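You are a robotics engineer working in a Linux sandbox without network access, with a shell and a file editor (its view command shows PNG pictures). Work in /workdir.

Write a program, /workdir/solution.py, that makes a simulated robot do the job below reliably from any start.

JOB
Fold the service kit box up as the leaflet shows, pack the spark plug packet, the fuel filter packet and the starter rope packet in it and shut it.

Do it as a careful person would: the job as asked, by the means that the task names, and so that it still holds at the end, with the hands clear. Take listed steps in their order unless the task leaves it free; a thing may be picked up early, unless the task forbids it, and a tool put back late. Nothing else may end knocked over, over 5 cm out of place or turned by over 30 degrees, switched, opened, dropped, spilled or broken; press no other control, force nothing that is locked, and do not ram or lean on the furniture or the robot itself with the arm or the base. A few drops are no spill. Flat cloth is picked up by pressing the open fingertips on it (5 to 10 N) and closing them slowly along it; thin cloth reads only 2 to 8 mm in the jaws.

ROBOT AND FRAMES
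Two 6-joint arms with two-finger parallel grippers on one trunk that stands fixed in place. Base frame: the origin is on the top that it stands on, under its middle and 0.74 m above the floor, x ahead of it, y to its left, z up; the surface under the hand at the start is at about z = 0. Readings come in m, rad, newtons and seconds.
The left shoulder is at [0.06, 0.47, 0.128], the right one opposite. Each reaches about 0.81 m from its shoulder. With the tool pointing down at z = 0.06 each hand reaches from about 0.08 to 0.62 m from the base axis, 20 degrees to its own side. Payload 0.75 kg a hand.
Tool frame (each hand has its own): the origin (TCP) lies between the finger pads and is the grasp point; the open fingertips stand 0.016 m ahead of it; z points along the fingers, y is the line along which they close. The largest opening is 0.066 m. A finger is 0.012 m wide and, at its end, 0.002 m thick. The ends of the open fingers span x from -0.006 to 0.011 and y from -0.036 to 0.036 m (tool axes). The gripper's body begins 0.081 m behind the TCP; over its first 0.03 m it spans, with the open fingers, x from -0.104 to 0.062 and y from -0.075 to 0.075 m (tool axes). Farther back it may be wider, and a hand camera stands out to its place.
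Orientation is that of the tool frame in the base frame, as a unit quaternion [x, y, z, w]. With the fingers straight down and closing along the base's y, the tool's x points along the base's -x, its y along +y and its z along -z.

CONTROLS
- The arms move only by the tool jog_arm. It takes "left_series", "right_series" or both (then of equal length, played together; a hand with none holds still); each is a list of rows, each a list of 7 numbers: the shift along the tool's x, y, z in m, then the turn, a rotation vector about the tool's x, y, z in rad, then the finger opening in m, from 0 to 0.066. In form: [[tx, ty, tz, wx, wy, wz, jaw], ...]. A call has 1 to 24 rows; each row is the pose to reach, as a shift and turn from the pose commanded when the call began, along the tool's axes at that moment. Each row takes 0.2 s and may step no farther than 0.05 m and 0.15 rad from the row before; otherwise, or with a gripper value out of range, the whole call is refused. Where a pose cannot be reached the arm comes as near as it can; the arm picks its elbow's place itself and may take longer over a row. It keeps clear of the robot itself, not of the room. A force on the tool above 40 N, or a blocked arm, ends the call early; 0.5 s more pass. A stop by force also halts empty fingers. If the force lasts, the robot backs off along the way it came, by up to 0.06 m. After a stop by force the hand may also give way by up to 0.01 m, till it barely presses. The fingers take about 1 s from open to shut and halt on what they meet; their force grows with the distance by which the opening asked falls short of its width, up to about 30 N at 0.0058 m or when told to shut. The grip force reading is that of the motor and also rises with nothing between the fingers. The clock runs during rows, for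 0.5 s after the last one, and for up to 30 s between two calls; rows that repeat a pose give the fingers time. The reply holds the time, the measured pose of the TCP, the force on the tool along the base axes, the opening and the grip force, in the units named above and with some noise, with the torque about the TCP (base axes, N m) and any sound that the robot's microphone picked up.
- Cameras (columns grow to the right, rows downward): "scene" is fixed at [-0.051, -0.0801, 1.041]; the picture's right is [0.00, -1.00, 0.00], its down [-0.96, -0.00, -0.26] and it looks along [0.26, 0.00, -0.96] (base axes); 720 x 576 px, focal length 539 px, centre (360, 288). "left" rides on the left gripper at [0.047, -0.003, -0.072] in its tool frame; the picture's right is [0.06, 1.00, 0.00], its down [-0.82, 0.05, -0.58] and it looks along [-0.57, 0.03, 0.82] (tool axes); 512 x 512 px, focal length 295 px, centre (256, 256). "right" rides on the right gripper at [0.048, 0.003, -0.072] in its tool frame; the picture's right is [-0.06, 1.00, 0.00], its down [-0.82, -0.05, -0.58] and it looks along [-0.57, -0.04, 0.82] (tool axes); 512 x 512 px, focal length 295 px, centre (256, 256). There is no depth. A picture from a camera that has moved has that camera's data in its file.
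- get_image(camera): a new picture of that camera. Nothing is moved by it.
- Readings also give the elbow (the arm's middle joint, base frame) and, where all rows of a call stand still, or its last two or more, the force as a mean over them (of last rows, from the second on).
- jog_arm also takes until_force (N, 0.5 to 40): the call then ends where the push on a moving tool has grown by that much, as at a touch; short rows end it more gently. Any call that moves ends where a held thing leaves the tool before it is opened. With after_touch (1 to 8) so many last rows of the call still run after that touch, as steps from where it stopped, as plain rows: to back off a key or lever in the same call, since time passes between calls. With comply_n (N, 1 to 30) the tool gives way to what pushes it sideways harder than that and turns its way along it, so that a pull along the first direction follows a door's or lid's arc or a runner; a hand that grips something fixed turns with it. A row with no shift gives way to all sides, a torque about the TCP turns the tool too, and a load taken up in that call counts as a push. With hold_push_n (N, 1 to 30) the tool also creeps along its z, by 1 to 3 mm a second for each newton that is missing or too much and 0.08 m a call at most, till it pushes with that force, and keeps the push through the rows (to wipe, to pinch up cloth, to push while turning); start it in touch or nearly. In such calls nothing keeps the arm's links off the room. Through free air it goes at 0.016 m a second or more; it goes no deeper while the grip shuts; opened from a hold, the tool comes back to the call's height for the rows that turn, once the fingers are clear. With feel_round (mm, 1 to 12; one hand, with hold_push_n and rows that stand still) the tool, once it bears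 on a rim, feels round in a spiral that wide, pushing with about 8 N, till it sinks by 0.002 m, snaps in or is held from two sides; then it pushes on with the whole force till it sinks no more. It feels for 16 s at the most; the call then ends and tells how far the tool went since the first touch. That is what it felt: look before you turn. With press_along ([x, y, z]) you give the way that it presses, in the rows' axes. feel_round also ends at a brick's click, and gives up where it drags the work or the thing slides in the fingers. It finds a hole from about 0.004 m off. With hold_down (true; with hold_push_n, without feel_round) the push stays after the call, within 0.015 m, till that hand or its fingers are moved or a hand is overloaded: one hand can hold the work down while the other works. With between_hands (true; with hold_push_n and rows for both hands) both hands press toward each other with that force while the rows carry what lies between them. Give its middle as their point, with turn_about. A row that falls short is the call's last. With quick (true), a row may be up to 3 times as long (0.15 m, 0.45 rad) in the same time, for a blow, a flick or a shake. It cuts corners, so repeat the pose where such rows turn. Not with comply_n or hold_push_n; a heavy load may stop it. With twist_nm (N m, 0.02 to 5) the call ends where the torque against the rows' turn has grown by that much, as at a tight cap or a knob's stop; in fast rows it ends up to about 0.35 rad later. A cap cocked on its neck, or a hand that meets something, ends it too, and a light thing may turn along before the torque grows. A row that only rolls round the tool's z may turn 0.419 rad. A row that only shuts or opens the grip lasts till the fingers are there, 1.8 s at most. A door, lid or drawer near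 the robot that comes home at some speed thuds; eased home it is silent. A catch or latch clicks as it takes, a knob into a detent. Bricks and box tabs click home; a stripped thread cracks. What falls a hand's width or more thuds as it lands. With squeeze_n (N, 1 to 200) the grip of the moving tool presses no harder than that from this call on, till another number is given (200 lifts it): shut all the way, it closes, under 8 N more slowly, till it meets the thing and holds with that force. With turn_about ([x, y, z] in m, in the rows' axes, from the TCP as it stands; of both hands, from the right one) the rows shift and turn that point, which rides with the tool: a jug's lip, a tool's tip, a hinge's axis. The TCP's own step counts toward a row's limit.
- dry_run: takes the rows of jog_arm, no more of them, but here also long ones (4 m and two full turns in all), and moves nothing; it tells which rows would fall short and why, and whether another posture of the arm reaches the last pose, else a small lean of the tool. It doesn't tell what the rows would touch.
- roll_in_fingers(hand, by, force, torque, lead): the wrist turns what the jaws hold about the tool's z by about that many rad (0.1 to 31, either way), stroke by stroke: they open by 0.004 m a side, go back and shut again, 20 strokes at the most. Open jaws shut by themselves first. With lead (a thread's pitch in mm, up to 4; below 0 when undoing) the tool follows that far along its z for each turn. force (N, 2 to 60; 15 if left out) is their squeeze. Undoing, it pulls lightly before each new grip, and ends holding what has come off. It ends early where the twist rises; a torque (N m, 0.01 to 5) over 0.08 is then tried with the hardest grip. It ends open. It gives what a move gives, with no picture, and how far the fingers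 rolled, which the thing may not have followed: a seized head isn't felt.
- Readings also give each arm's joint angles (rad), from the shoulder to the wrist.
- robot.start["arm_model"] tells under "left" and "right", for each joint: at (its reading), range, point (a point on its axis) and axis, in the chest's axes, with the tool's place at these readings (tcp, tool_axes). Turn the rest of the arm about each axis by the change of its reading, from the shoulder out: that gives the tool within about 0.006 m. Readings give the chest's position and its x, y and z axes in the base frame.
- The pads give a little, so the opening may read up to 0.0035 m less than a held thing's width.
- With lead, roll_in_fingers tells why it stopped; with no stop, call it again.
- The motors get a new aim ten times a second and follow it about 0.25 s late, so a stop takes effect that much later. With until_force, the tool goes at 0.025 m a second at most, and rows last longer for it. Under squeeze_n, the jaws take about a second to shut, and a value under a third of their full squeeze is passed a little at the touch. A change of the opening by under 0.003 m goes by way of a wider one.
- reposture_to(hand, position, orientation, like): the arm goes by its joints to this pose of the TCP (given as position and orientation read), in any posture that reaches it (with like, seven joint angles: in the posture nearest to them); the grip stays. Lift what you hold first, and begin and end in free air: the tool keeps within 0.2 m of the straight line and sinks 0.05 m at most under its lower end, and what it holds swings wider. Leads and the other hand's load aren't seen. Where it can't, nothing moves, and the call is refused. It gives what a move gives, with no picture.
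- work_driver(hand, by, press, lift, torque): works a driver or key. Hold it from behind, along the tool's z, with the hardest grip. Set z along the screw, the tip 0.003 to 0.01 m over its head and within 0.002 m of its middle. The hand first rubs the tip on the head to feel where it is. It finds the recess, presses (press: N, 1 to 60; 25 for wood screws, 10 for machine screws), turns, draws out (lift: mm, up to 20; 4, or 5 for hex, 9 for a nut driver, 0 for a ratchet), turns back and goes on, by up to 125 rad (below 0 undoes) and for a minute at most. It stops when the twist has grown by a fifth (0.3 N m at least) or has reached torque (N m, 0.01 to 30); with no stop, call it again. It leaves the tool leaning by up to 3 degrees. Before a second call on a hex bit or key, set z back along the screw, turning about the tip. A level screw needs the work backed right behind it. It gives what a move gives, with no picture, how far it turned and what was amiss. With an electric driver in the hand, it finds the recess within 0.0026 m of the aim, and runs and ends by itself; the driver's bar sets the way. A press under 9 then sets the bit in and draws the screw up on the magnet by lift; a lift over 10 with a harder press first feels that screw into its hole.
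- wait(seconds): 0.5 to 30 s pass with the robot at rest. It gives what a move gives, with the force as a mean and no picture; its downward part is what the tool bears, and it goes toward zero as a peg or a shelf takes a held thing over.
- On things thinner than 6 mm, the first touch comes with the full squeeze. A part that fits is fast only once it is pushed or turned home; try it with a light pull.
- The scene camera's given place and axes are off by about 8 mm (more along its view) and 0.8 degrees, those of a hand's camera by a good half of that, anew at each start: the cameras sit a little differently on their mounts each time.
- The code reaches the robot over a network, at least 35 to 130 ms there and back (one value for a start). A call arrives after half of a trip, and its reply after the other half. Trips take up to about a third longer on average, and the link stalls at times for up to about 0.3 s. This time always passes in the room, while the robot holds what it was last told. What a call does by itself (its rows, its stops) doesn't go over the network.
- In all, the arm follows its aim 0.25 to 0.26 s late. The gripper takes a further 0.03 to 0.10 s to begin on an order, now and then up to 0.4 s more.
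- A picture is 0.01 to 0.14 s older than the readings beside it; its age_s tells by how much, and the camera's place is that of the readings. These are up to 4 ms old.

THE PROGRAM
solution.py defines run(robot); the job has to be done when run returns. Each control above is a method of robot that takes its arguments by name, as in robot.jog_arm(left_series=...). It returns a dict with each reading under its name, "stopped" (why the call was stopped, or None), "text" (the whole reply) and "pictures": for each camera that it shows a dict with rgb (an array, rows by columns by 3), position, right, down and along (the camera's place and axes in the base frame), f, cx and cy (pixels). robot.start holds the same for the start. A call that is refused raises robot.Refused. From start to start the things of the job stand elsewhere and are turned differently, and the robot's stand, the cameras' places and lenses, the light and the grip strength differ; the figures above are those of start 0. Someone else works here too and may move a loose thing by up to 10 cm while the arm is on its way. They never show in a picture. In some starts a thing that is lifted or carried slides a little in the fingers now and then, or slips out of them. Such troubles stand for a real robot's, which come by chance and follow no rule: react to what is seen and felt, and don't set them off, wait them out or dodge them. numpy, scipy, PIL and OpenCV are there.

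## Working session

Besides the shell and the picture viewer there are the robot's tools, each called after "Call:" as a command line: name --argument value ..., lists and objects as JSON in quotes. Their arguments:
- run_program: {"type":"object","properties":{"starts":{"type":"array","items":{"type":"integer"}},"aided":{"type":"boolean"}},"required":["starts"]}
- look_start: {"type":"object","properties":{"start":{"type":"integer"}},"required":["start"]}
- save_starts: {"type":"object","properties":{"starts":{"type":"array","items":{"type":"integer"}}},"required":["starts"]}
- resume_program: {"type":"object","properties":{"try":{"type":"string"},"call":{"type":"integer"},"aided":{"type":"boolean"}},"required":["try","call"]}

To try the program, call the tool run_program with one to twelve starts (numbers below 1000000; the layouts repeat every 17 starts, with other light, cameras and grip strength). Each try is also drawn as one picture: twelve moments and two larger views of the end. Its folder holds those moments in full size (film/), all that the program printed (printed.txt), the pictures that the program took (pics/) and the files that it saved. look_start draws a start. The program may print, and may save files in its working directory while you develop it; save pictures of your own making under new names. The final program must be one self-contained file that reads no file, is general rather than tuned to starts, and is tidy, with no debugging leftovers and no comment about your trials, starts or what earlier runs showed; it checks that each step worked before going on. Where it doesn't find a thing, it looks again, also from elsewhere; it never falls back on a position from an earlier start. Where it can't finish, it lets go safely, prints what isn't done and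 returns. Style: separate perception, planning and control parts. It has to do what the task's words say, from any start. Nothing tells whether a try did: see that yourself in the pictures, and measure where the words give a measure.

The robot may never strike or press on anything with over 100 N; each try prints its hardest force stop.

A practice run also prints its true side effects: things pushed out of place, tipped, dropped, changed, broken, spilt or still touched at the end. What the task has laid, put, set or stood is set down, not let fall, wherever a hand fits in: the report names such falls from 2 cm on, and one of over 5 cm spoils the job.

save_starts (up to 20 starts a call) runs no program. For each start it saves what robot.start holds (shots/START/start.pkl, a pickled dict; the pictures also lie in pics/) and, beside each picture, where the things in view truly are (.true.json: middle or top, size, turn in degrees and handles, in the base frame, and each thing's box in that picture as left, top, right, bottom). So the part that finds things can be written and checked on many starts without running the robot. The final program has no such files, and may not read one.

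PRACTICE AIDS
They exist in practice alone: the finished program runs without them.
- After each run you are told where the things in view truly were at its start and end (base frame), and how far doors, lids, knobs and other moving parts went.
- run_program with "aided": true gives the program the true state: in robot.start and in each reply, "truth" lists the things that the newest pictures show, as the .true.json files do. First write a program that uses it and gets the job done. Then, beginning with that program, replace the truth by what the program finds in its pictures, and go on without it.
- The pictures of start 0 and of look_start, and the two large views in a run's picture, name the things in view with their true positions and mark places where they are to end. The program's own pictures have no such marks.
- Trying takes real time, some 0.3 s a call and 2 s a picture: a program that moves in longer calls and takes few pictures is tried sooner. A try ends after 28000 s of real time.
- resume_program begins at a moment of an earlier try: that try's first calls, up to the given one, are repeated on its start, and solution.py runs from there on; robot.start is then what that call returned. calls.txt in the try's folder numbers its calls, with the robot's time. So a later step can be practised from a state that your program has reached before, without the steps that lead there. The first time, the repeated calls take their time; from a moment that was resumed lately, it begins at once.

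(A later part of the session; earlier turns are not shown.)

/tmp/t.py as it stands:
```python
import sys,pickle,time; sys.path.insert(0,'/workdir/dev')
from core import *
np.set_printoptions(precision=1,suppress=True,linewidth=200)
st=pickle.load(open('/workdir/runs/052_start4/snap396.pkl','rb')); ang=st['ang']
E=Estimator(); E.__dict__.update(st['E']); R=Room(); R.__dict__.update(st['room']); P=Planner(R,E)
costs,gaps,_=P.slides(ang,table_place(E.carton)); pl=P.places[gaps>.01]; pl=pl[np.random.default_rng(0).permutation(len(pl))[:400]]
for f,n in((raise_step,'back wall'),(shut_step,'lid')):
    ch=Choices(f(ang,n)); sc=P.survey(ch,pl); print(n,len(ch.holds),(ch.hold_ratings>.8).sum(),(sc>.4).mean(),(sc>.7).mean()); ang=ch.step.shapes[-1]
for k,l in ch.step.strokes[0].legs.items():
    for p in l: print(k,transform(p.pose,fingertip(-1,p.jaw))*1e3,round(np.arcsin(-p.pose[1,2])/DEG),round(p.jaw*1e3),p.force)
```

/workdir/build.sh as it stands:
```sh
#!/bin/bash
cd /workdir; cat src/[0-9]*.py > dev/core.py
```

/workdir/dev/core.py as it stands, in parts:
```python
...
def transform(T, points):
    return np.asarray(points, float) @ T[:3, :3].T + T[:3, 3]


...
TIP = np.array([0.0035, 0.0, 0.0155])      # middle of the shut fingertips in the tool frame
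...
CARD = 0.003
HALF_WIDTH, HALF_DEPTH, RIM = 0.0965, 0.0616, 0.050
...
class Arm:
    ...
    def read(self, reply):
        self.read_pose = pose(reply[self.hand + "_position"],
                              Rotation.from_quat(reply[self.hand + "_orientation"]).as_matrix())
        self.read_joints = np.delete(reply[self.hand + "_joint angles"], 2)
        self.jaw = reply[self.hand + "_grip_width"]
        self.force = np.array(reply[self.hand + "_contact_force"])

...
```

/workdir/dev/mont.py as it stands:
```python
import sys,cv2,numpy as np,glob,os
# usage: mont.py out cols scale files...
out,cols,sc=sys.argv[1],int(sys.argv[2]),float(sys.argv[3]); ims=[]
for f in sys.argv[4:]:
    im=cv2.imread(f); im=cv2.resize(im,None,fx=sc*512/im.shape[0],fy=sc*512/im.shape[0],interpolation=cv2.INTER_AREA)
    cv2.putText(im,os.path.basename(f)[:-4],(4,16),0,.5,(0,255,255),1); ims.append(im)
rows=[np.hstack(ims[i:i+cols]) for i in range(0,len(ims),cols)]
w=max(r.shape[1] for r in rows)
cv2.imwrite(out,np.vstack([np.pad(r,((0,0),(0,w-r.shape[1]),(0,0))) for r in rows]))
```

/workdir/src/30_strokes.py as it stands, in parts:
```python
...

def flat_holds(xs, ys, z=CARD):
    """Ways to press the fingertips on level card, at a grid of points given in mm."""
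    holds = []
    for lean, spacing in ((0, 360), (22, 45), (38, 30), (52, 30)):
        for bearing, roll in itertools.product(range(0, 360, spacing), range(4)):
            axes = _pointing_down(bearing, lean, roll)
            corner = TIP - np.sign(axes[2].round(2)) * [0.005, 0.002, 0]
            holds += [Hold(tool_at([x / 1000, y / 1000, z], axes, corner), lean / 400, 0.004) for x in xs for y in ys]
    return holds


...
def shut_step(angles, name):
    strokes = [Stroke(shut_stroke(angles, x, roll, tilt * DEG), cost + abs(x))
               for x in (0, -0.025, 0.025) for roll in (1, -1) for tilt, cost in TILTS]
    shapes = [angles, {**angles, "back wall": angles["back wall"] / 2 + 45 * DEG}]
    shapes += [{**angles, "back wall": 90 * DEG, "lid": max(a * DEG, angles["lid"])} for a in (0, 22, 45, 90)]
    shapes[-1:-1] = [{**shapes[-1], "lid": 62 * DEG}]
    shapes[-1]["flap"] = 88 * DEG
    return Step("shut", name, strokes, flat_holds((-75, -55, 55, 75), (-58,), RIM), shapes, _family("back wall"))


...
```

```bash
cd /workdir && python - <<'E'
import re
s=open('src/30_strokes.py').read()
s=s.replace('def flat_holds(xs, ys, z=CARD):','def flat_holds(xs, ys, z=CARD, leans=((0, 360), (22, 45), (38, 30), (52, 30))):')
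s=s.replace('for lean, spacing in ((0, 360), (22, 45), (38, 30), (52, 30)):','for lean, spacing in leans:')
s=s.replace('flat_holds((-75, -55, 55, 75), (-58,), RIM)','flat_holds((-88, -65, 65, 88), (-60,), RIM, ((38, 20), (50, 20), (62, 20)))')
open('src/30_strokes.py','w').write(s)
E
./build.sh; cat >> /tmp/t.py <<'E'
for h,r in zip(ch.holds,ch.hold_ratings): print(transform(h,TIP)*1e3,(h[:3,2]*100).round(),(h[:3,1]*100).round(),round(r,2))
print(ch.pair_ratings.max(0), ch.stroke_ratings)
E
python /tmp/t.py
```

```text
back wall 34 12 0.1475 0.03
lid 128 60 0.205 0.0
hover [  0.  195.8 165. ] 5 66 [0. 0. 0.]
reach [  0.  195.8  80. ] 5 66 [0. 0. 0.]
work [  0.  172.7  88.7] 5 66 [-0.  0.  0.]
work [  0.  155.4 103.7] 5 66 [ 0.  -0.2  0.2]
work [  0.  136.2 116.1] 5 66 [ 0.  -0.5  0.3]
work [  0.  115.4 125.6] 5 66 [ 0.  -0.8  0.3]
work [  0.   93.5 132. ] 5 66 [ 0.  -1.1  0.3]
work [  0.   72.6 135.2] 5 66 [ 0.  -1.4  0.1]
work [  0.   53.5 135.4] 5 66 [ 0.  -0.9 -0.1]
work [  0.   39.7 133.2] 5 66 [ 0.  -2.2 -0.6]
work [  0.   26.5 128.7] 5 66 [ 0.  -2.1 -0.9]
work [  0.   14.2 122.2] 5 66 [ 0.  -1.9 -1.2]
work [  0.    3.  113.8] 5 66 [ 0.  -1.7 -1.5]
work [  0.   -6.7 103.8] 5 66 [ 0.  -1.5 -1.8]
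work [  0.  -11.3  96.4] 5 66 [ 0.  -1.3 -1.9]
tuck [  0.  -12.1  95.1] 4 46 [ 0.  -1.2 -1.9]
tuck [  0.  -11.2  93.2] -3 46 [ 0.   0.2 -4.3]
tuck [  0.  -10.2  91.7] -9 44 [ 0.   2.6 -5.6]
tuck [ 0.  -9.2 90.1] -14 42 [ 0.   5.5 -5.7]
tuck [ 0.  -8.2 88.5] -19 39 [ 0.   7.4 -4.1]
tuck [  0.  -11.   80.7] -20 38 [ 0.   8.9 -3.5]
tuck [  0.  -12.5  73.8] -16 38 [ 0. 12. -4.]
tuck [  0.  -15.7  65.8] -6 45 [ 0.  -0.6 -2.5]
tuck [  0.  -22.   49.1] 4 50 [ -0.  -0. -12.]
leave [  0.  -22.   49.1] 4 50 [0. 0. 0.]
leave [  0.  -14.   68.6] 4 66 [0. 0. 0.]
leave [  0.  -14.  138.6] 4 66 [0. 0. 0.]
[ 84.1 -60.   53.1] [-62.   0. -79.] [  0. 100.   0.] 0.57
[ 86.4 -60.   51.2] [-62.   0. -79.] [ 79.   0. -62.] 0.88
[ 84.1 -60.   53.1] [-62.   0. -79.] [   0. -100.   -0.] 0.57
[ 86.4 -60.   51.2] [-62.   0. -79.] [-79.  -0.  62.] 0.88
[-84.1 -60.   53.1] [ 62.  -0. -79.] [  -0. -100.    0.] 0.59
[-86.4 -60.   51.2] [ 62.  -0. -79.] [-79.  -0. -62.] 0.88
[-84.1 -60.   53.1] [ 62.  -0. -79.] [  0. 100.  -0.] 0.59
[-86.4 -60.   51.2] [ 62.  -0. -79.] [79.  0. 62.] 0.88
[-84.3 -58.7  53.1] [ 58.  21. -79.] [ 34. -94.   0.] 1.06
[-86.5 -59.5  51.2] [ 58.  21. -79.] [-74. -27. -62.] 0.89
[-84.3 -58.7  53.1] [ 58.  21. -79.] [-34.  94.  -0.] 1.06
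[-86.5 -59.5  51.2] [ 58.  21. -79.] [74. 27. 62.] 0.89
[-85.  -57.5  53.1] [ 47.  40. -79.] [ 64. -77.   0.] 0.63
[-86.8 -59.   51.2] [ 47.  40. -79.] [-60. -51. -62.] 0.65
[-85.  -57.5  53.1] [ 47.  40. -79.] [-64.  77.  -0.] 0.63
[-86.8 -59.   51.2] [ 47.  40. -79.] [60. 51. 62.] 0.65
[-87.2 -58.6  51.2] [ 31.  53. -79.] [-39. -68. -62.] 0.36
[-87.2 -58.6  51.2] [ 31.  53. -79.] [39. 68. 62.] 0.36
[ 87.2 -58.6  51.2] [-31.  53. -79.] [ 39. -68. -62.] 0.36
[ 87.2 -58.6  51.2] [-31.  53. -79.] [-39.  68.  62.] 0.36
[ 85.  -57.5  53.1] [-47.  40. -79.] [64. 77.  0.] 0.63
[ 86.8 -59.   51.2] [-47.  40. -79.] [ 60. -51. -62.] 0.65
[ 85.  -57.5  53.1] [-47.  40. -79.] [-64. -77.  -0.] 0.63
[ 86.8 -59.   51.2] [-47.  40. -79.] [-60.  51.  62.] 0.65
[ 84.3 -58.7  53.1] [-58.  21. -79.] [34. 94.  0.] 1.06
[ 86.5 -59.5  51.2] [-58.  21. -79.] [ 74. -27. -62.] 0.89
[ 84.3 -58.7  53.1] [-58.  21. -79.] [-34. -94.  -0.] 1.06
[ 86.5 -59.5  51.2] [-58.  21. -79.] [-74.  27.  62.] 0.89
[ 84.8 -60.   53.8] [-77.   0. -64.] [  0. 100.   0.] 0.99
[ 86.7 -60.   51.5] [-77.   0. -64.] [ 64.   0. -77.] 0.89
[ 84.8 -60.   53.8] [-77.   0. -64.] [   0. -100.   -0.] 0.99
[ 86.7 -60.   51.5] [-77.   0. -64.] [-64.  -0.  77.] 0.89
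[ 86.8 -60.4  51.5] [-72. -26. -64.] [ 60.  22. -77.] 0.72
[ 86.8 -60.4  51.5] [-72. -26. -64.] [-60. -22.  77.] 0.72
[-86.8 -60.4  51.5] [ 72. -26. -64.] [-60.  22. -77.] 0.73
[-86.8 -60.4  51.5] [ 72. -26. -64.] [ 60. -22.  77.] 0.73
[-84.8 -60.   53.8] [ 77.  -0. -64.] [  -0. -100.    0.] 1.01
[-86.7 -60.   51.5] [ 77.  -0. -64.] [-64.  -0. -77.] 0.89
[-84.8 -60.   53.8] [ 77.  -0. -64.] [  0. 100.  -0.] 1.01
[-86.7 -60.   51.5] [ 77.  -0. -64.] [64.  0. 77.] 0.89
[-85.  -58.9  53.8] [ 72.  26. -64.] [ 34. -94.   0.] 1.27
[-86.8 -59.6  51.5] [ 72.  26. -64.] [-60. -22. -77.] 0.87
[-85.  -58.9  53.8] [ 72.  26. -64.] [-34.  94.  -0.] 1.27
[-86.8 -59.6  51.5] [ 72.  26. -64.] [60. 22. 77.] 0.87
[-85.5 -57.9  53.8] [ 59.  49. -64.] [ 64. -77.   0.] 1.28
[-87.  -59.2  51.5] [ 59.  49. -64.] [-49. -41. -77.] 1.03
[-85.5 -57.9  53.8] [ 59.  49. -64.] [-64.  77.  -0.] 1.28
[-87.  -59.2  51.5] [ 59.  49. -64.] [49. 41. 77.] 1.03
[-86.4 -57.2  53.8] [ 38.  66. -64.] [ 87. -50.   0.] 0.65
[-87.4 -58.9  51.5] [ 38.  66. -64.] [-32. -56. -77.] 0.88
[-86.4 -57.2  53.8] [ 38.  66. -64.] [-87.  50.  -0.] 0.65
[-87.4 -58.9  51.5] [ 38.  66. -64.] [32. 56. 77.] 0.88
[ 86.4 -57.2  53.8] [-38.  66. -64.] [87. 50.  0.] 0.65
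[ 87.4 -58.9  51.5] [-38.  66. -64.] [ 32. -56. -77.] 0.88
[ 86.4 -57.2  53.8] [-38.  66. -64.] [-87. -50.  -0.] 0.65
[ 87.4 -58.9  51.5] [-38.  66. -64.] [-32.  56.  77.] 0.88
[ 85.5 -57.9  53.8] [-59.  49. -64.] [64. 77.  0.] 1.28
[ 87.  -59.2  51.5] [-59.  49. -64.] [ 49. -41. -77.] 1.03
[ 85.5 -57.9  53.8] [-59.  49. -64.] [-64. -77.  -0.] 1.28
[ 87.  -59.2  51.5] [-59.  49. -64.] [-49.  41.  77.] 1.03
[ 85.  -58.9  53.8] [-72.  26. -64.] [34. 94.  0.] 1.27
[ 86.8 -59.6  51.5] [-72.  26. -64.] [ 60. -22. -77.] 0.87
[ 85.  -58.9  53.8] [-72.  26. -64.] [-34. -94.  -0.] 1.27
[ 86.8 -59.6  51.5] [-72.  26. -64.] [-60.  22.  77.] 0.87
[ 85.7 -60.   54.4] [-88.   0. -47.] [  0. 100.   0.] 0.36
[ 87.1 -60.   51.8] [-88.   0. -47.] [ 47.   0. -88.] 0.7
[ 85.7 -60.   54.4] [-88.   0. -47.] [   0. -100.   -0.] 1.02
[ 87.1 -60.   51.8] [-88.   0. -47.] [-47.  -0.  88.] 0.7
[ 85.8 -60.8  54.4] [-83. -30. -47.] [-34.  94.   0.] 0.36
[ 87.1 -60.3  51.8] [-83. -30. -47.] [ 44.  16. -88.] 0.65
[ 85.8 -60.8  54.4] [-83. -30. -47.] [ 34. -94.  -0.] 0.4
[ 87.1 -60.3  51.8] [-83. -30. -47.] [-44. -16.  88.] 0.65
[-85.8 -60.8  54.4] [ 83. -30. -47.] [-34. -94.   0.] 0.36
[-87.1 -60.3  51.8] [ 83. -30. -47.] [-44.  16. -88.] 0.65
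[-85.8 -60.8  54.4] [ 83. -30. -47.] [34. 94. -0.] 0.43
[-87.1 -60.3  51.8] [ 83. -30. -47.] [ 44. -16.  88.] 0.65
[-85.7 -60.   54.4] [ 88.  -0. -47.] [  -0. -100.    0.] 0.36
[-87.1 -60.   51.8] [ 88.  -0. -47.] [-47.  -0. -88.] 0.7
[-85.7 -60.   54.4] [ 88.  -0. -47.] [  0. 100.  -0.] 1.02
[-87.1 -60.   51.8] [ 88.  -0. -47.] [47.  0. 88.] 0.7
[-85.8 -59.2  54.4] [ 83.  30. -47.] [ 34. -94.   0.] 0.36
[-62.8 -59.2  54.4] [ 83.  30. -47.] [ 34. -94.   0.] 0.36
[-87.1 -59.7  51.8] [ 83.  30. -47.] [-44. -16. -88.] 0.68
[-85.8 -59.2  54.4] [ 83.  30. -47.] [-34.  94.  -0.] 1.02
[-62.8 -59.2  54.4] [ 83.  30. -47.] [-34.  94.  -0.] 0.43
[-87.1 -59.7  51.8] [ 83.  30. -47.] [44. 16. 88.] 0.68
[-86.2 -58.5  54.4] [ 68.  57. -47.] [ 64. -77.   0.] 0.36
[-87.3 -59.4  51.8] [ 68.  57. -47.] [-36. -30. -88.] 0.86
[-86.2 -58.5  54.4] [ 68.  57. -47.] [-64.  77.  -0.] 1.06
[-87.3 -59.4  51.8] [ 68.  57. -47.] [36. 30. 88.] 0.86
[-86.8 -58.   54.4] [ 44.  76. -47.] [ 87. -50.   0.] 0.36
[-87.5 -59.2  51.8] [ 44.  76. -47.] [-23. -41. -88.] 1.19
[-86.8 -58.   54.4] [ 44.  76. -47.] [-87.  50.  -0.] 1.25
[-87.5 -59.2  51.8] [ 44.  76. -47.] [23. 41. 88.] 1.19
[-87.6 -57.7  54.4] [ 15.  87. -47.] [ 98. -17.   0.] 0.36
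[-64.6 -57.7  54.4] [ 15.  87. -47.] [ 98. -17.   0.] 0.31
[ 65.4 -57.7  54.4] [ 15.  87. -47.] [ 98. -17.   0.] 0.32
[ 88.4 -57.7  54.4] [ 15.  87. -47.] [ 98. -17.   0.] 0.32
[-87.8 -59.1  51.8] [ 15.  87. -47.] [ -8. -46. -88.] 0.81
[-87.6 -57.7  54.4] [ 15.  87. -47.] [-98.  17.  -0.] 0.75
[-64.6 -57.7  54.4] [ 15.  87. -47.] [-98.  17.  -0.] 0.31
[ 65.4 -57.7  54.4] [ 15.  87. -47.] [-98.  17.  -0.] 0.32
[ 88.4 -57.7  54.4] [ 15.  87. -47.] [-98.  17.  -0.] 0.32
[-87.8 -59.1  51.8] [ 15.  87. -47.] [ 8. 46. 88.] 0.81
[-88.4 -57.7  54.4] [-15.  87. -47.] [98. 17.  0.] 0.32
[-65.4 -57.7  54.4] [-15.  87. -47.] [98. 17.  0.] 0.32
[ 64.6 -57.7  54.4] [-15.  87. -47.] [98. 17.  0.] 0.31
[ 87.6 -57.7  54.4] [-15.  87. -47.] [98. 17.  0.] 0.36
[ 87.8 -59.1  51.8] [-15.  87. -47.] [  8. -46. -88.] 0.81
[-88.4 -57.7  54.4] [-15.  87. -47.] [-98. -17.  -0.] 0.32
[-65.4 -57.7  54.4] [-15.  87. -47.] [-98. -17.  -0.] 0.32
[ 64.6 -57.7  54.4] [-15.  87. -47.] [-98. -17.  -0.] 0.31
[ 87.6 -57.7  54.4] [-15.  87. -47.] [-98. -17.  -0.] 0.75
[ 87.8 -59.1  51.8] [-15.  87. -47.] [-8. 46. 88.] 0.81
[ 86.8 -58.   54.4] [-44.  76. -47.] [87. 50.  0.] 0.36
[ 87.5 -59.2  51.8] [-44.  76. -47.] [ 23. -41. -88.] 1.19
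[ 86.8 -58.   54.4] [-44.  76. -47.] [-87. -50.  -0.] 1.25
[ 87.5 -59.2  51.8] [-44.  76. -47.] [-23.  41.  88.] 1.19
[ 86.2 -58.5  54.4] [-68.  57. -47.] [64. 77.  0.] 0.36
[ 87.3 -59.4  51.8] [-68.  57. -47.] [ 36. -30. -88.] 0.86
[ 86.2 -58.5  54.4] [-68.  57. -47.] [-64. -77.  -0.] 1.06
[ 87.3 -59.4  51.8] [-68.  57. -47.] [-36.  30.  88.] 0.86
[ 62.8 -59.2  54.4] [-83.  30. -47.] [34. 94.  0.] 0.36
[ 85.8 -59.2  54.4] [-83.  30. -47.] [34. 94.  0.] 0.36
[ 87.1 -59.7  51.8] [-83.  30. -47.] [ 44. -16. -88.] 0.68
[ 62.8 -59.2  54.4] [-83.  30. -47.] [-34. -94.  -0.] 0.43
[ 85.8 -59.2  54.4] [-83.  30. -47.] [-34. -94.  -0.] 1.02
[ 87.1 -59.7  51.8] [-83.  30. -47.] [-44.  16.  88.] 0.68
[1.2 1.1 1.2 1.1 1.2 1.1 1.2 1.1 1.2 1.1 1.2 1.1 1.2 1.1 1.2 1.1 1.1 1.1 1.1 1.1 1.2 1.1 1.2 1.1 1.2 1.1 1.2 1.1 1.2 1.1 1.2 1.1 1.1 1.1 1.1 1.1 1.2 1.1 1.2 1.1 1.2 1.1 1.2 1.1 1.1 1.1 1.1 1.1 1.1
 1.1 1.1 1.1 1.1 1.1 1.1 1.1 1.1 1.1 1.1 1.1 1.2 1.1 1.2 1.1 1.1 1.1 1.1 1.1 1.1 1.1 1.1 1.1 1.1 1.1 1.1 1.1 1.1 1.1 1.1 1.1 1.1 1.4 1.1 1.1 1.4 1.1 1.1 1.1 1.1 1.1 1.1 1.1 1.1 1.1 1.1 1.4 1.1 1.1
 1.1 1.1 1.4 1.1 1.1 1.1 1.1 1.1 1.4 1.1 1.1 1.1 1.1 1.4 1.1 1.1 1.1 1.1 1.1 1.1 1.1 1.1 1.1 1.1 1.4 1.1 1.1 1.4 1.1 1.1] [-0.   1.  -1.6 -0.5 -1.5 -0.  -1.6  1.  -1.5 -0.5 -0.   0.9 -1.6 -0.2 -1.6  0.  -0.3  0.1  0.  -1.1  0.   0.1 -0.3 -1.1  0.  -0.  -1.6  0.9 -1.6 -0.2]
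```

Call:
resume_program --try "052_start4" --call 396 --aided true

```text
start 4: the program ran to its end; ended at 982 s after 97 calls; force stops 0; side effects: kit box lid is still touched; kit box flap is still touched; picture: runs/060_start4/film.png
truly, at the start (base frame, m): service kit box middle [0.214, -0.144, 0.002], turned -38.0 degrees; spark plug packet middle [0.087, 0.098, 0.01], turned 172.0 degrees; service kit box inside top [0.215, -0.143, 0.003], turned -38.0 degrees; fuel filter packet middle [0.237, 0.162, 0.01], turned 120.0 degrees; starter rope packet middle [0.677, 0.152, 0.009], turned 20.0 degrees; service kit box right back ear middle [0.36, -0.153, 0.002], turned to 0.0 degrees (shut 90.0, open 0.0); service kit box right side middle [0.308, -0.219, 0.002], turned to 0.0 degrees (shut 90.0, open 0.0); box leaflet middle [0.549, -0.132, 0.133], turned -105.0 degrees; service kit box right lid wing middle [0.404, -0.081, 0.002], turned to 0.0 degrees (shut 90.0, open 0.0); service kit box lid flap middle [0.363, 0.044, 0.002], turned to 0.0 degrees (shut 90.0, open 0.0); service kit box right front ear middle [0.253, -0.287, 0.002], turned to -0.0 degrees (shut 90.0, open 0.0); service kit box back wall middle [0.267, -0.077, 0.002], turned to -0.0 degrees (shut 90.0, open 0.0); service kit box left lid wing middle [0.232, 0.055, 0.002], turned to 0.0 degrees (shut 90.0, open 0.0); service kit box lid middle [0.316, -0.015, 0.002], turned to -0.0 degrees (shut 90.0, open 0.0); service kit box front wall middle [0.16, -0.211, 0.002], turned to -0.0 degrees (shut 90.0, open 0.0); service kit box wall top middle [0.144, -0.232, 0.002], turned to -0.0 degrees (shut 90.0, open 0.0)
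truly, at the end (base frame, m): service kit box middle [0.16, -0.019, 0.002], turned -169.0 degrees; spark plug packet middle [0.087, 0.098, 0.01], turned 172.0 degrees; service kit box inside top [0.16, -0.021, 0.003], turned -169.0 degrees; fuel filter packet middle [0.237, 0.162, 0.01], turned 120.0 degrees; starter rope packet middle [0.677, 0.152, 0.009], turned 20.0 degrees; service kit box lid flap middle [0.168, -0.065, 0.168], turned to -27.0 degrees (shut 90.0, open 0.0); service kit box left side middle [0.255, -0.001, 0.025], turned to 89.1 degrees (shut 90.0, open 0.0); service kit box lid middle [0.171, -0.082, 0.096], turned to 48.2 degrees (shut 90.0, open 0.0); service kit box left front ear middle [0.215, 0.051, 0.026], turned to 89.6 degrees (shut 90.0, open 0.0); service kit box left lid wing middle [0.258, -0.048, 0.093], turned to 91.3 degrees (shut 90.0, open 0.0); service kit box left back ear middle [0.24, -0.064, 0.025], turned to 87.4 degrees (shut 90.0, open 0.0); service kit box right lid wing middle [0.078, -0.082, 0.093], turned to 91.0 degrees (shut 90.0, open 0.0); service kit box wall top middle [0.149, 0.038, 0.049], turned to 88.7 degrees (shut 90.0, open 0.0); service kit box inner wall middle [0.149, 0.035, 0.026], turned to 90.5 degrees (shut 90.0, open 0.0); service kit box front wall middle [0.148, 0.042, 0.025], turned to 89.4 degrees (shut 90.0, open 0.0); service kit box back wall middle [0.173, -0.091, 0.022], turned to 62.1 degrees (shut 90.0, open 0.0)
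truly, parts that move: service kit box right back ear turns from 90 (shut) to 0 (open) degrees: 0 at the start, 0 to 162.6 on the way, 89.4 at the end; service kit box right side turns from 90 (shut) to 0 (open) degrees: 0 at the start, 0 to 89.6 on the way, 89.2 at the end; service kit box right lid wing turns from 90 (shut) to 0 (open) degrees: 0 at the start, 0 to 92.7 on the way, 91 at the end; service kit box lid flap turns from 90 (shut) to 0 (open) degrees: 0 at the start, -78.4 to 50.7 on the way, -27 at the end; service kit box right front ear turns from 90 (shut) to 0 (open) degrees: -0 at the start, -0 to -0 on the way, -0 at the end; service kit box back wall turns from 90 (shut) to 0 (open) degrees: -0 at the start, -1 to 90.7 on the way, 62.1 at the end; service kit box left lid wing turns from 90 (shut) to 0 (open) degrees: 0 at the start, 0 to 91.6 on the way, 91.3 at the end; service kit box lid turns from 90 (shut) to 0 (open) degrees: -0 at the start, -0.6 to 75.7 on the way, 48.2 at the end
 |F|8 box [0.188, -0.068, 0.005] -168.0 4 RBE=89 LF=50 BW=84 LLW=92 lid=6 FW=89 WT=89 IW=90 LFE=90 LS=89 LBE=89
469   err [-0.4 -4.   7.5] f [-1. -2. -7.] |F|9 w 66.3 hold [ -5. -14. -38.] |F|6 box [0.174, -0.059, 0.002] -172.0 0 RS=89 LF=1 BW=90 LLW=92 lid=48 FW=89 WT=89 IW=90 LFE=90 LS=89 LBE=90
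SNAP 469 
471   err [ 0.5 -1.6  3.8] f [-0.  2. -2.] |F|14 w 46.5 hold [ -5. -14. -38.] |F|6 box [0.18, -0.07, 0.002] -166.0 0 RS=89 LF=-29 BW=88 LLW=92 lid=56 FW=89 WT=89 IW=90 LFE=90 LS=89 LBE=90
473   err [2.  0.9 0.8] f [2. 2. 3.] |F|11 w 46.5 hold [ -5. -14. -38.] |F|2 box [0.18, -0.071, 0.002] -166.0 0 RS=89 LF=-23 BW=83 LLW=91 lid=65 FW=89 WT=89 IW=90 LFE=90 LS=89 LBE=89
475   err [ 1.9  4.7 -2.2] f [-0. -0. -4.] |F|10 w 44.8 hold [ -5. -15. -39.] |F|8 box [0.18, -0.072, 0.002] -165.0 0 RS=89 LF=-20 BW=83 LLW=91 lid=66 FW=89 WT=89 IW=90 LFE=90 LS=89 LBE=89
477   err [ 0.4  9.  -2.6] f [-1. -1. -3.] |F|13 w 39.7 hold [ -4. -16. -40.] |F|7 box [0.182, -0.074, 0.002] -166.0 0 RS=89 LF=-20 BW=85 LLW=91 lid=64 FW=89 WT=89 IW=90 LFE=90 LS=89 LBE=89
479   err [-0.3 10.5 -0.6] f [1. 0. 3.] |F|14 w 37.1 hold [ -4. -18. -40.] |F|3 box [0.182, -0.074, 0.002] -166.0 0 RS=89 LF=-16 BW=85 LLW=91 lid=62 FW=89 WT=89 IW=90 LFE=90 LS=89 LBE=89
481   err [-0.9 11.8  0.5] f [-1. -0. -3.] |F|9 w 37.1 hold [ -4. -19. -40.] |F|3 box [0.182, -0.074, 0.002] -166.0 0 RS=89 LF=-25 BW=88 LLW=91 lid=64 FW=89 WT=89 IW=90 LFE=90 LS=89 LBE=89
483   err [-2.8 18.1  1.5] f [-2. -0. -8.] |F|13 w 41.8 hold [ -2. -22. -40.] |F|7 box [0.182, -0.074, 0.002] -166.0 0 RBE=89 LF=-35 BW=88 LLW=91 lid=66 FW=89 WT=89 IW=90 LFE=90 LS=89 LBE=89
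485   err [-2.9  6.6  7.2] f [-2. -6. -9.] |F|11 w 48.7 hold [ -4. -19. -41.] |F|8 box [0.178, -0.063, 0.002] -164.0 0 RS=89 LF=-55 BW=91 LLW=91 lid=66 FW=90 WT=89 IW=90 LFE=90 LS=89 LBE=94
487   err [-2.3  7.  14.5] f [ -5. -11. -30.] |F|25 w 57.0 hold [ -4. -18. -41.] |F|10 box [0.177, -0.063, 0.001] -165.0 0 RLW=91 LF=-78 BW=91 LLW=91 lid=76 FW=90 WT=89 IW=90 LFE=90 LS=89 LBE=94
SNAP 487 down
   refit None
489 look box [0.16, -0.045, 0.005] -179.0 3 RLW=91 LF=-27 BW=70 LLW=91 lid=52 FW=89 WT=89 IW=90 LFE=90 LS=89 LBE=88
SNAP 489 
491  box [0.16, -0.03, 0.002] -174.0 0 RLW=91 LF=-27 BW=66 LLW=91 lid=51 FW=89 WT=89 IW=90 LFE=90 LS=89 LBE=88
492  box [0.16, -0.024, 0.002] -172.0 0 RLW=91 LF=-27 BW=64 LLW=91 lid=50 FW=89 WT=89 IW=90 LFE=90 LS=89 LBE=88
493  box [0.16, -0.019, 0.002] -169.0 0 RLW=91 LF=-27 BW=62 LLW=91 lid=48 FW=89 WT=89 IW=90 LFE=90 LS=89 LBE=87
```

```bash
cd /workdir && grep -v refit runs/060_start4/printed.txt | cut -c1-230 | head -30; ls runs/060_start4/*.png | tail -30
```

```text
== pinch right back ear right score 1.00 cost 0.00 hold (array([-50., 190.]), array([   0.,    0., -100.]))
409   err [-1.6 -1.1 -0.4] f [ 2.  2. -4.] |F|9 w 3.1 hold [-1.  1.  0.] |F|23 box [0.154, -0.165, 0.003] -53.0 2 RBE=163 RS=90 LF=51 BW=2 LLW=92 FW=89 WT=89 IW=90 LS=89 LBE=84
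412 look box [0.153, -0.165, 0.002] -53.0 0 RBE=88 RS=89 RLW=91 LF=51 LLW=92 FW=89 WT=89 IW=90 LBE=84
SNAP 412 
slide to [ 160.  -80. -130.]
429 slid box [0.162, -0.08, 0.002] -129.0 0 RBE=88 RS=89 LLW=92 FW=89 WT=89 IW=90 LFE=90 LS=89 LBE=84
== pinch back wall right score 0.94 cost 0.00 hold (array([-40. ,  19.6]), array([  0.,  37., -93.]))
442   err [ 2.   0.5 -2.7] f [ 0. -4. 11.] |F|17 w 2.3 hold [-1. -2.  0.] |F|26 box [0.161, -0.079, 0.002] -130.0 0 RBE=89 RS=89 RLW=89 BW=86 LLW=92 lid=2 FW=89 WT=89 IW=90 LS=89 LBE=89
445 look box [0.162, -0.079, 0.001] -129.0 0 RBE=88 RS=89 RLW=91 LF=51 BW=37 FW=89 WT=89 IW=90 LS=89 LBE=84
SNAP 445 
slide to [ 200.  -80. -160.]
455 slid box [0.2, -0.078, 0.002] -160.0 0 RBE=88 BW=36 LLW=92 FW=89 WT=89 IW=90 LFE=90 LS=89 LBE=84
== shut lid right score 0.70 cost 0.10 hold (array([-84.3, -58.7]), array([ 58.,  21., -79.]))
SNAP 464 hover
467   err [ 1.2 -0.8  0.5] f [2. 1. 3.] |F|12 w 66.2 hold [ -4. -14. -38.] |F|8 box [0.188, -0.068, 0.005] -168.0 4 RBE=89 LF=50 BW=84 LLW=92 lid=6 FW=89 WT=89 IW=90 LFE=90 LS=89 LBE=89
469   err [-0.4 -4.   7.5] f [-1. -2. -7.] |F|9 w 66.3 hold [ -5. -14. -38.] |F|6 box [0.174, -0.059, 0.002] -172.0 0 RS=89 LF=1 BW=90 LLW=92 lid=48 FW=89 WT=89 IW=90 LFE=90 LS=89 LBE=90
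SNAP 469 
471   err [ 0.5 -1.6  3.8] f [-0.  2. -2.] |F|14 w 46.5 hold [ -5. -14. -38.] |F|6 box [0.18, -0.07, 0.002] -166.0 0 RS=89 LF=-29 BW=88 LLW=92 lid=56 FW=89 WT=89 IW=90 LFE=90 LS=89 LBE=90
473   err [2.  0.9 0.8] f [2. 2. 3.] |F|11 w 46.5 hold [ -5. -14. -38.] |F|2 box [0.18, -0.071, 0.002] -166.0 0 RS=89 LF=-23 BW=83 LLW=91 lid=65 FW=89 WT=89 IW=90 LFE=90 LS=89 LBE=89
475   err [ 1.9  4.7 -2.2] f [-0. -0. -4.] |F|10 w 44.8 hold [ -5. -15. -39.] |F|8 box [0.18, -0.072, 0.002] -165.0 0 RS=89 LF=-20 BW=83 LLW=91 lid=66 FW=89 WT=89 IW=90 LFE=90 LS=89 LBE=89
477   err [ 0.4  9.  -2.6] f [-1. -1. -3.] |F|13 w 39.7 hold [ -4. -16. -40.] |F|7 box [0.182, -0.074, 0.002] -166.0 0 RS=89 LF=-20 BW=85 LLW=91 lid=64 FW=89 WT=89 IW=90 LFE=90 LS=89 LBE=89
479   err [-0.3 10.5 -0.6] f [1. 0. 3.] |F|14 w 37.1 hold [ -4. -18. -40.] |F|3 box [0.182, -0.074, 0.002] -166.0 0 RS=89 LF=-16 BW=85 LLW=91 lid=62 FW=89 WT=89 IW=90 LFE=90 LS=89 LBE=89
481   err [-0.9 11.8  0.5] f [-1. -0. -3.] |F|9 w 37.1 hold [ -4. -19. -40.] |F|3 box [0.182, -0.074, 0.002] -166.0 0 RS=89 LF=-25 BW=88 LLW=91 lid=64 FW=89 WT=89 IW=90 LFE=90 LS=89 LBE=89
483   err [-2.8 18.1  1.5] f [-2. -0. -8.] |F|13 w 41.8 hold [ -2. -22. -40.] |F|7 box [0.182, -0.074, 0.002] -166.0 0 RBE=89 LF=-35 BW=88 LLW=91 lid=66 FW=89 WT=89 IW=90 LFE=90 LS=89 LBE=89
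485   err [-2.9  6.6  7.2] f [-2. -6. -9.] |F|11 w 48.7 hold [ -4. -19. -41.] |F|8 box [0.178, -0.063, 0.002] -164.0 0 RS=89 LF=-55 BW=91 LLW=91 lid=66 FW=90 WT=89 IW=90 LFE=90 LS=89 LBE=94
487   err [-2.3  7.  14.5] f [ -5. -11. -30.] |F|25 w 57.0 hold [ -4. -18. -41.] |F|10 box [0.177, -0.063, 0.001] -165.0 0 RLW=91 LF=-78 BW=91 LLW=91 lid=76 FW=90 WT=89 IW=90 LFE=90 LS=89 LBE=94
SNAP 487 down
489 look box [0.16, -0.045, 0.005] -179.0 3 RLW=91 LF=-27 BW=70 LLW=91 lid=52 FW=89 WT=89 IW=90 LFE=90 LS=89 LBE=88
SNAP 489 
491  box [0.16, -0.03, 0.002] -174.0 0 RLW=91 LF=-27 BW=66 LLW=91 lid=51 FW=89 WT=89 IW=90 LFE=90 LS=89 LBE=88
runs/060_start4/c400_left.png
runs/060_start4/c405_right.png
runs/060_start4/c409_right.png
runs/060_start4/c412_right.png
runs/060_start4/c416_right.png
runs/060_start4/c421_right.png
runs/060_start4/c424_left.png
runs/060_start4/c429_left.png
runs/060_start4/c432_left.png
runs/060_start4/c437_right.png
runs/060_start4/c442_right.png
runs/060_start4/c445_right.png
runs/060_start4/c450_right.png
runs/060_start4/c455_right.png
runs/060_start4/c458_left.png
runs/060_start4/c464_right.png
runs/060_start4/c467_right.png
runs/060_start4/c469_right.png
runs/060_start4/c471_right.png
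runs/060_start4/c473_right.png
runs/060_start4/c475_right.png
runs/060_start4/c477_right.png
runs/060_start4/c479_right.png
runs/060_start4/c481_right.png
runs/060_start4/c483_right.png
runs/060_start4/c485_right.png
runs/060_start4/c487_right.png
runs/060_start4/c489_right.png
runs/060_start4/film.png
```

View /workdir/runs/060_start4/film.png

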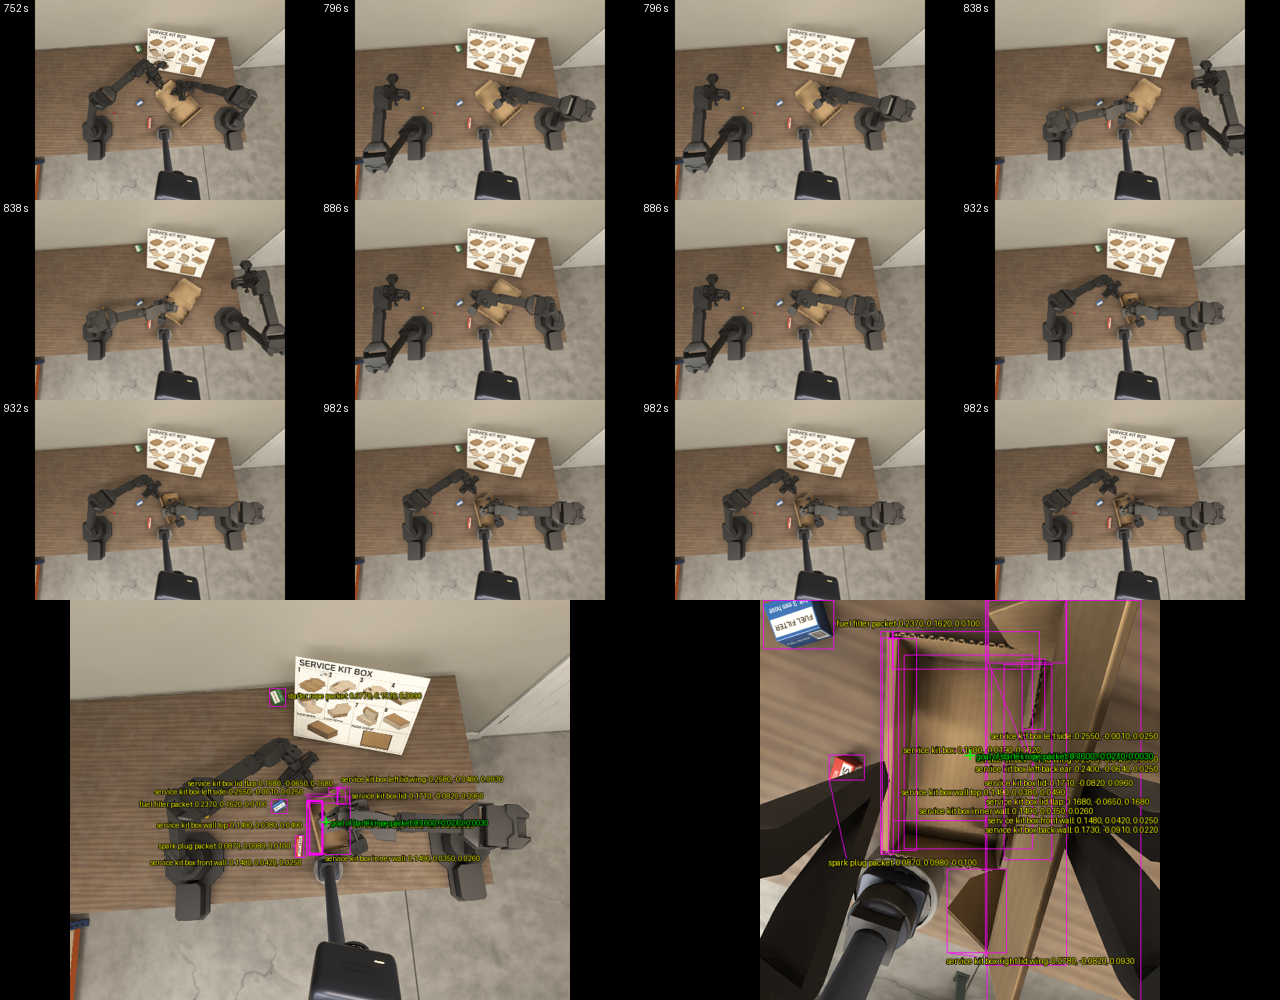

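```bash
cd /workdir && cat dev/lg.py | head -20; python dev/lg.py 060_start4 left 456 467 | cut -c1-220; python dev/mont.py v/m.png 3 0.8 runs/060_start4/c458_left.png runs/060_start4/c467_right.png runs/060_start4/c469_right.png
```

```text
import sys,pickle; sys.path.insert(0,'/workdir/dev')
from core import *
np.set_printoptions(precision=1,suppress=True,linewidth=220)
def logs(run):
    f=open('/workdir/runs/%s/log.pkl'%run,'rb'); L=[]
    while True:
        try: L.append(pickle.load(f))
        except EOFError: return L
if __name__=='__main__':
    run,h=sys.argv[1:3]; a,b=(int(x) for x in sys.argv[3:5]) if len(sys.argv)>3 else (0,9999)
    for n,name,k,r in logs(run):
        if a<=n<=b and h+'_position' in r: print(n,name,len(k.get(h+'_series',[])),'t%.0f'%r['t'],np.array(r[h+'_position'])*1e3,'F',r[h+'_contact_force'],'w%.1f'%(r[h+'_grip_width']*1e3),'g',r[h+'_finger_force'],np.delete(r[h+'_joint angles'],2).round(2).tolist(),r['stopped'] or '')
456 jog_arm 0 t902 [245.8 478.  204.7] F [4.4, -0.5, 0.4] w65.8 g 0.0 [-0.01, -0.56, 2.16, -0.03, 1.56, 0.03] 
457 jog_arm 16 t906 [266.5  21.4  98.5] F [-10.5, 12.4, -1.3] w44.1 g 0.0 [0.9, 0.52, 1.39, 0.65, 1.32, 1.42] 
459 jog_arm 4 t908 [263.7  20.6  72.9] F [2.8, -2.9, 5.4] w0.0 g 21.9 [0.9, 0.55, 1.43, 0.67, 1.26, 1.37] 
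460 jog_arm 5 t910 [264.2  24.2  51.2] F [-0.4, 0.0, 3.8] w0.0 g 22.1 [0.9, 0.58, 1.46, 0.68, 1.23, 1.34] 
461 jog_arm 3 t911 [264.4  31.6  27.2] F [1.8, -3.3, 5.6] w0.0 g 22.0 [0.9, 0.61, 1.48, 0.65, 1.21, 1.32] 
462 jog_arm 0 t916 [263.6  32.9  24.6] F [-0.7, -0.5, 3.7] w0.0 g 21.8 [0.9, 0.62, 1.48, 0.65, 1.21, 1.32] 
463 jog_arm 0 t920 [263.4  33.3  23.7] F [-1.4, 0.3, 3.2] w0.0 g 22.0 [0.9, 0.62, 1.48, 0.65, 1.21, 1.32] 
465 jog_arm 0 t923 [263.2  33.6  23.1] F [-1.2, 1.2, 2.0] w0.0 g 21.7 [0.9, 0.62, 1.48, 0.65, 1.21, 1.32] 
466 jog_arm 21 t928 [263.9  34.2  22.5] F [-4.6, 6.6, 1.4] w0.0 g 22.0 [0.9, 0.62, 1.48, 0.65, 1.21, 1.32] 
```

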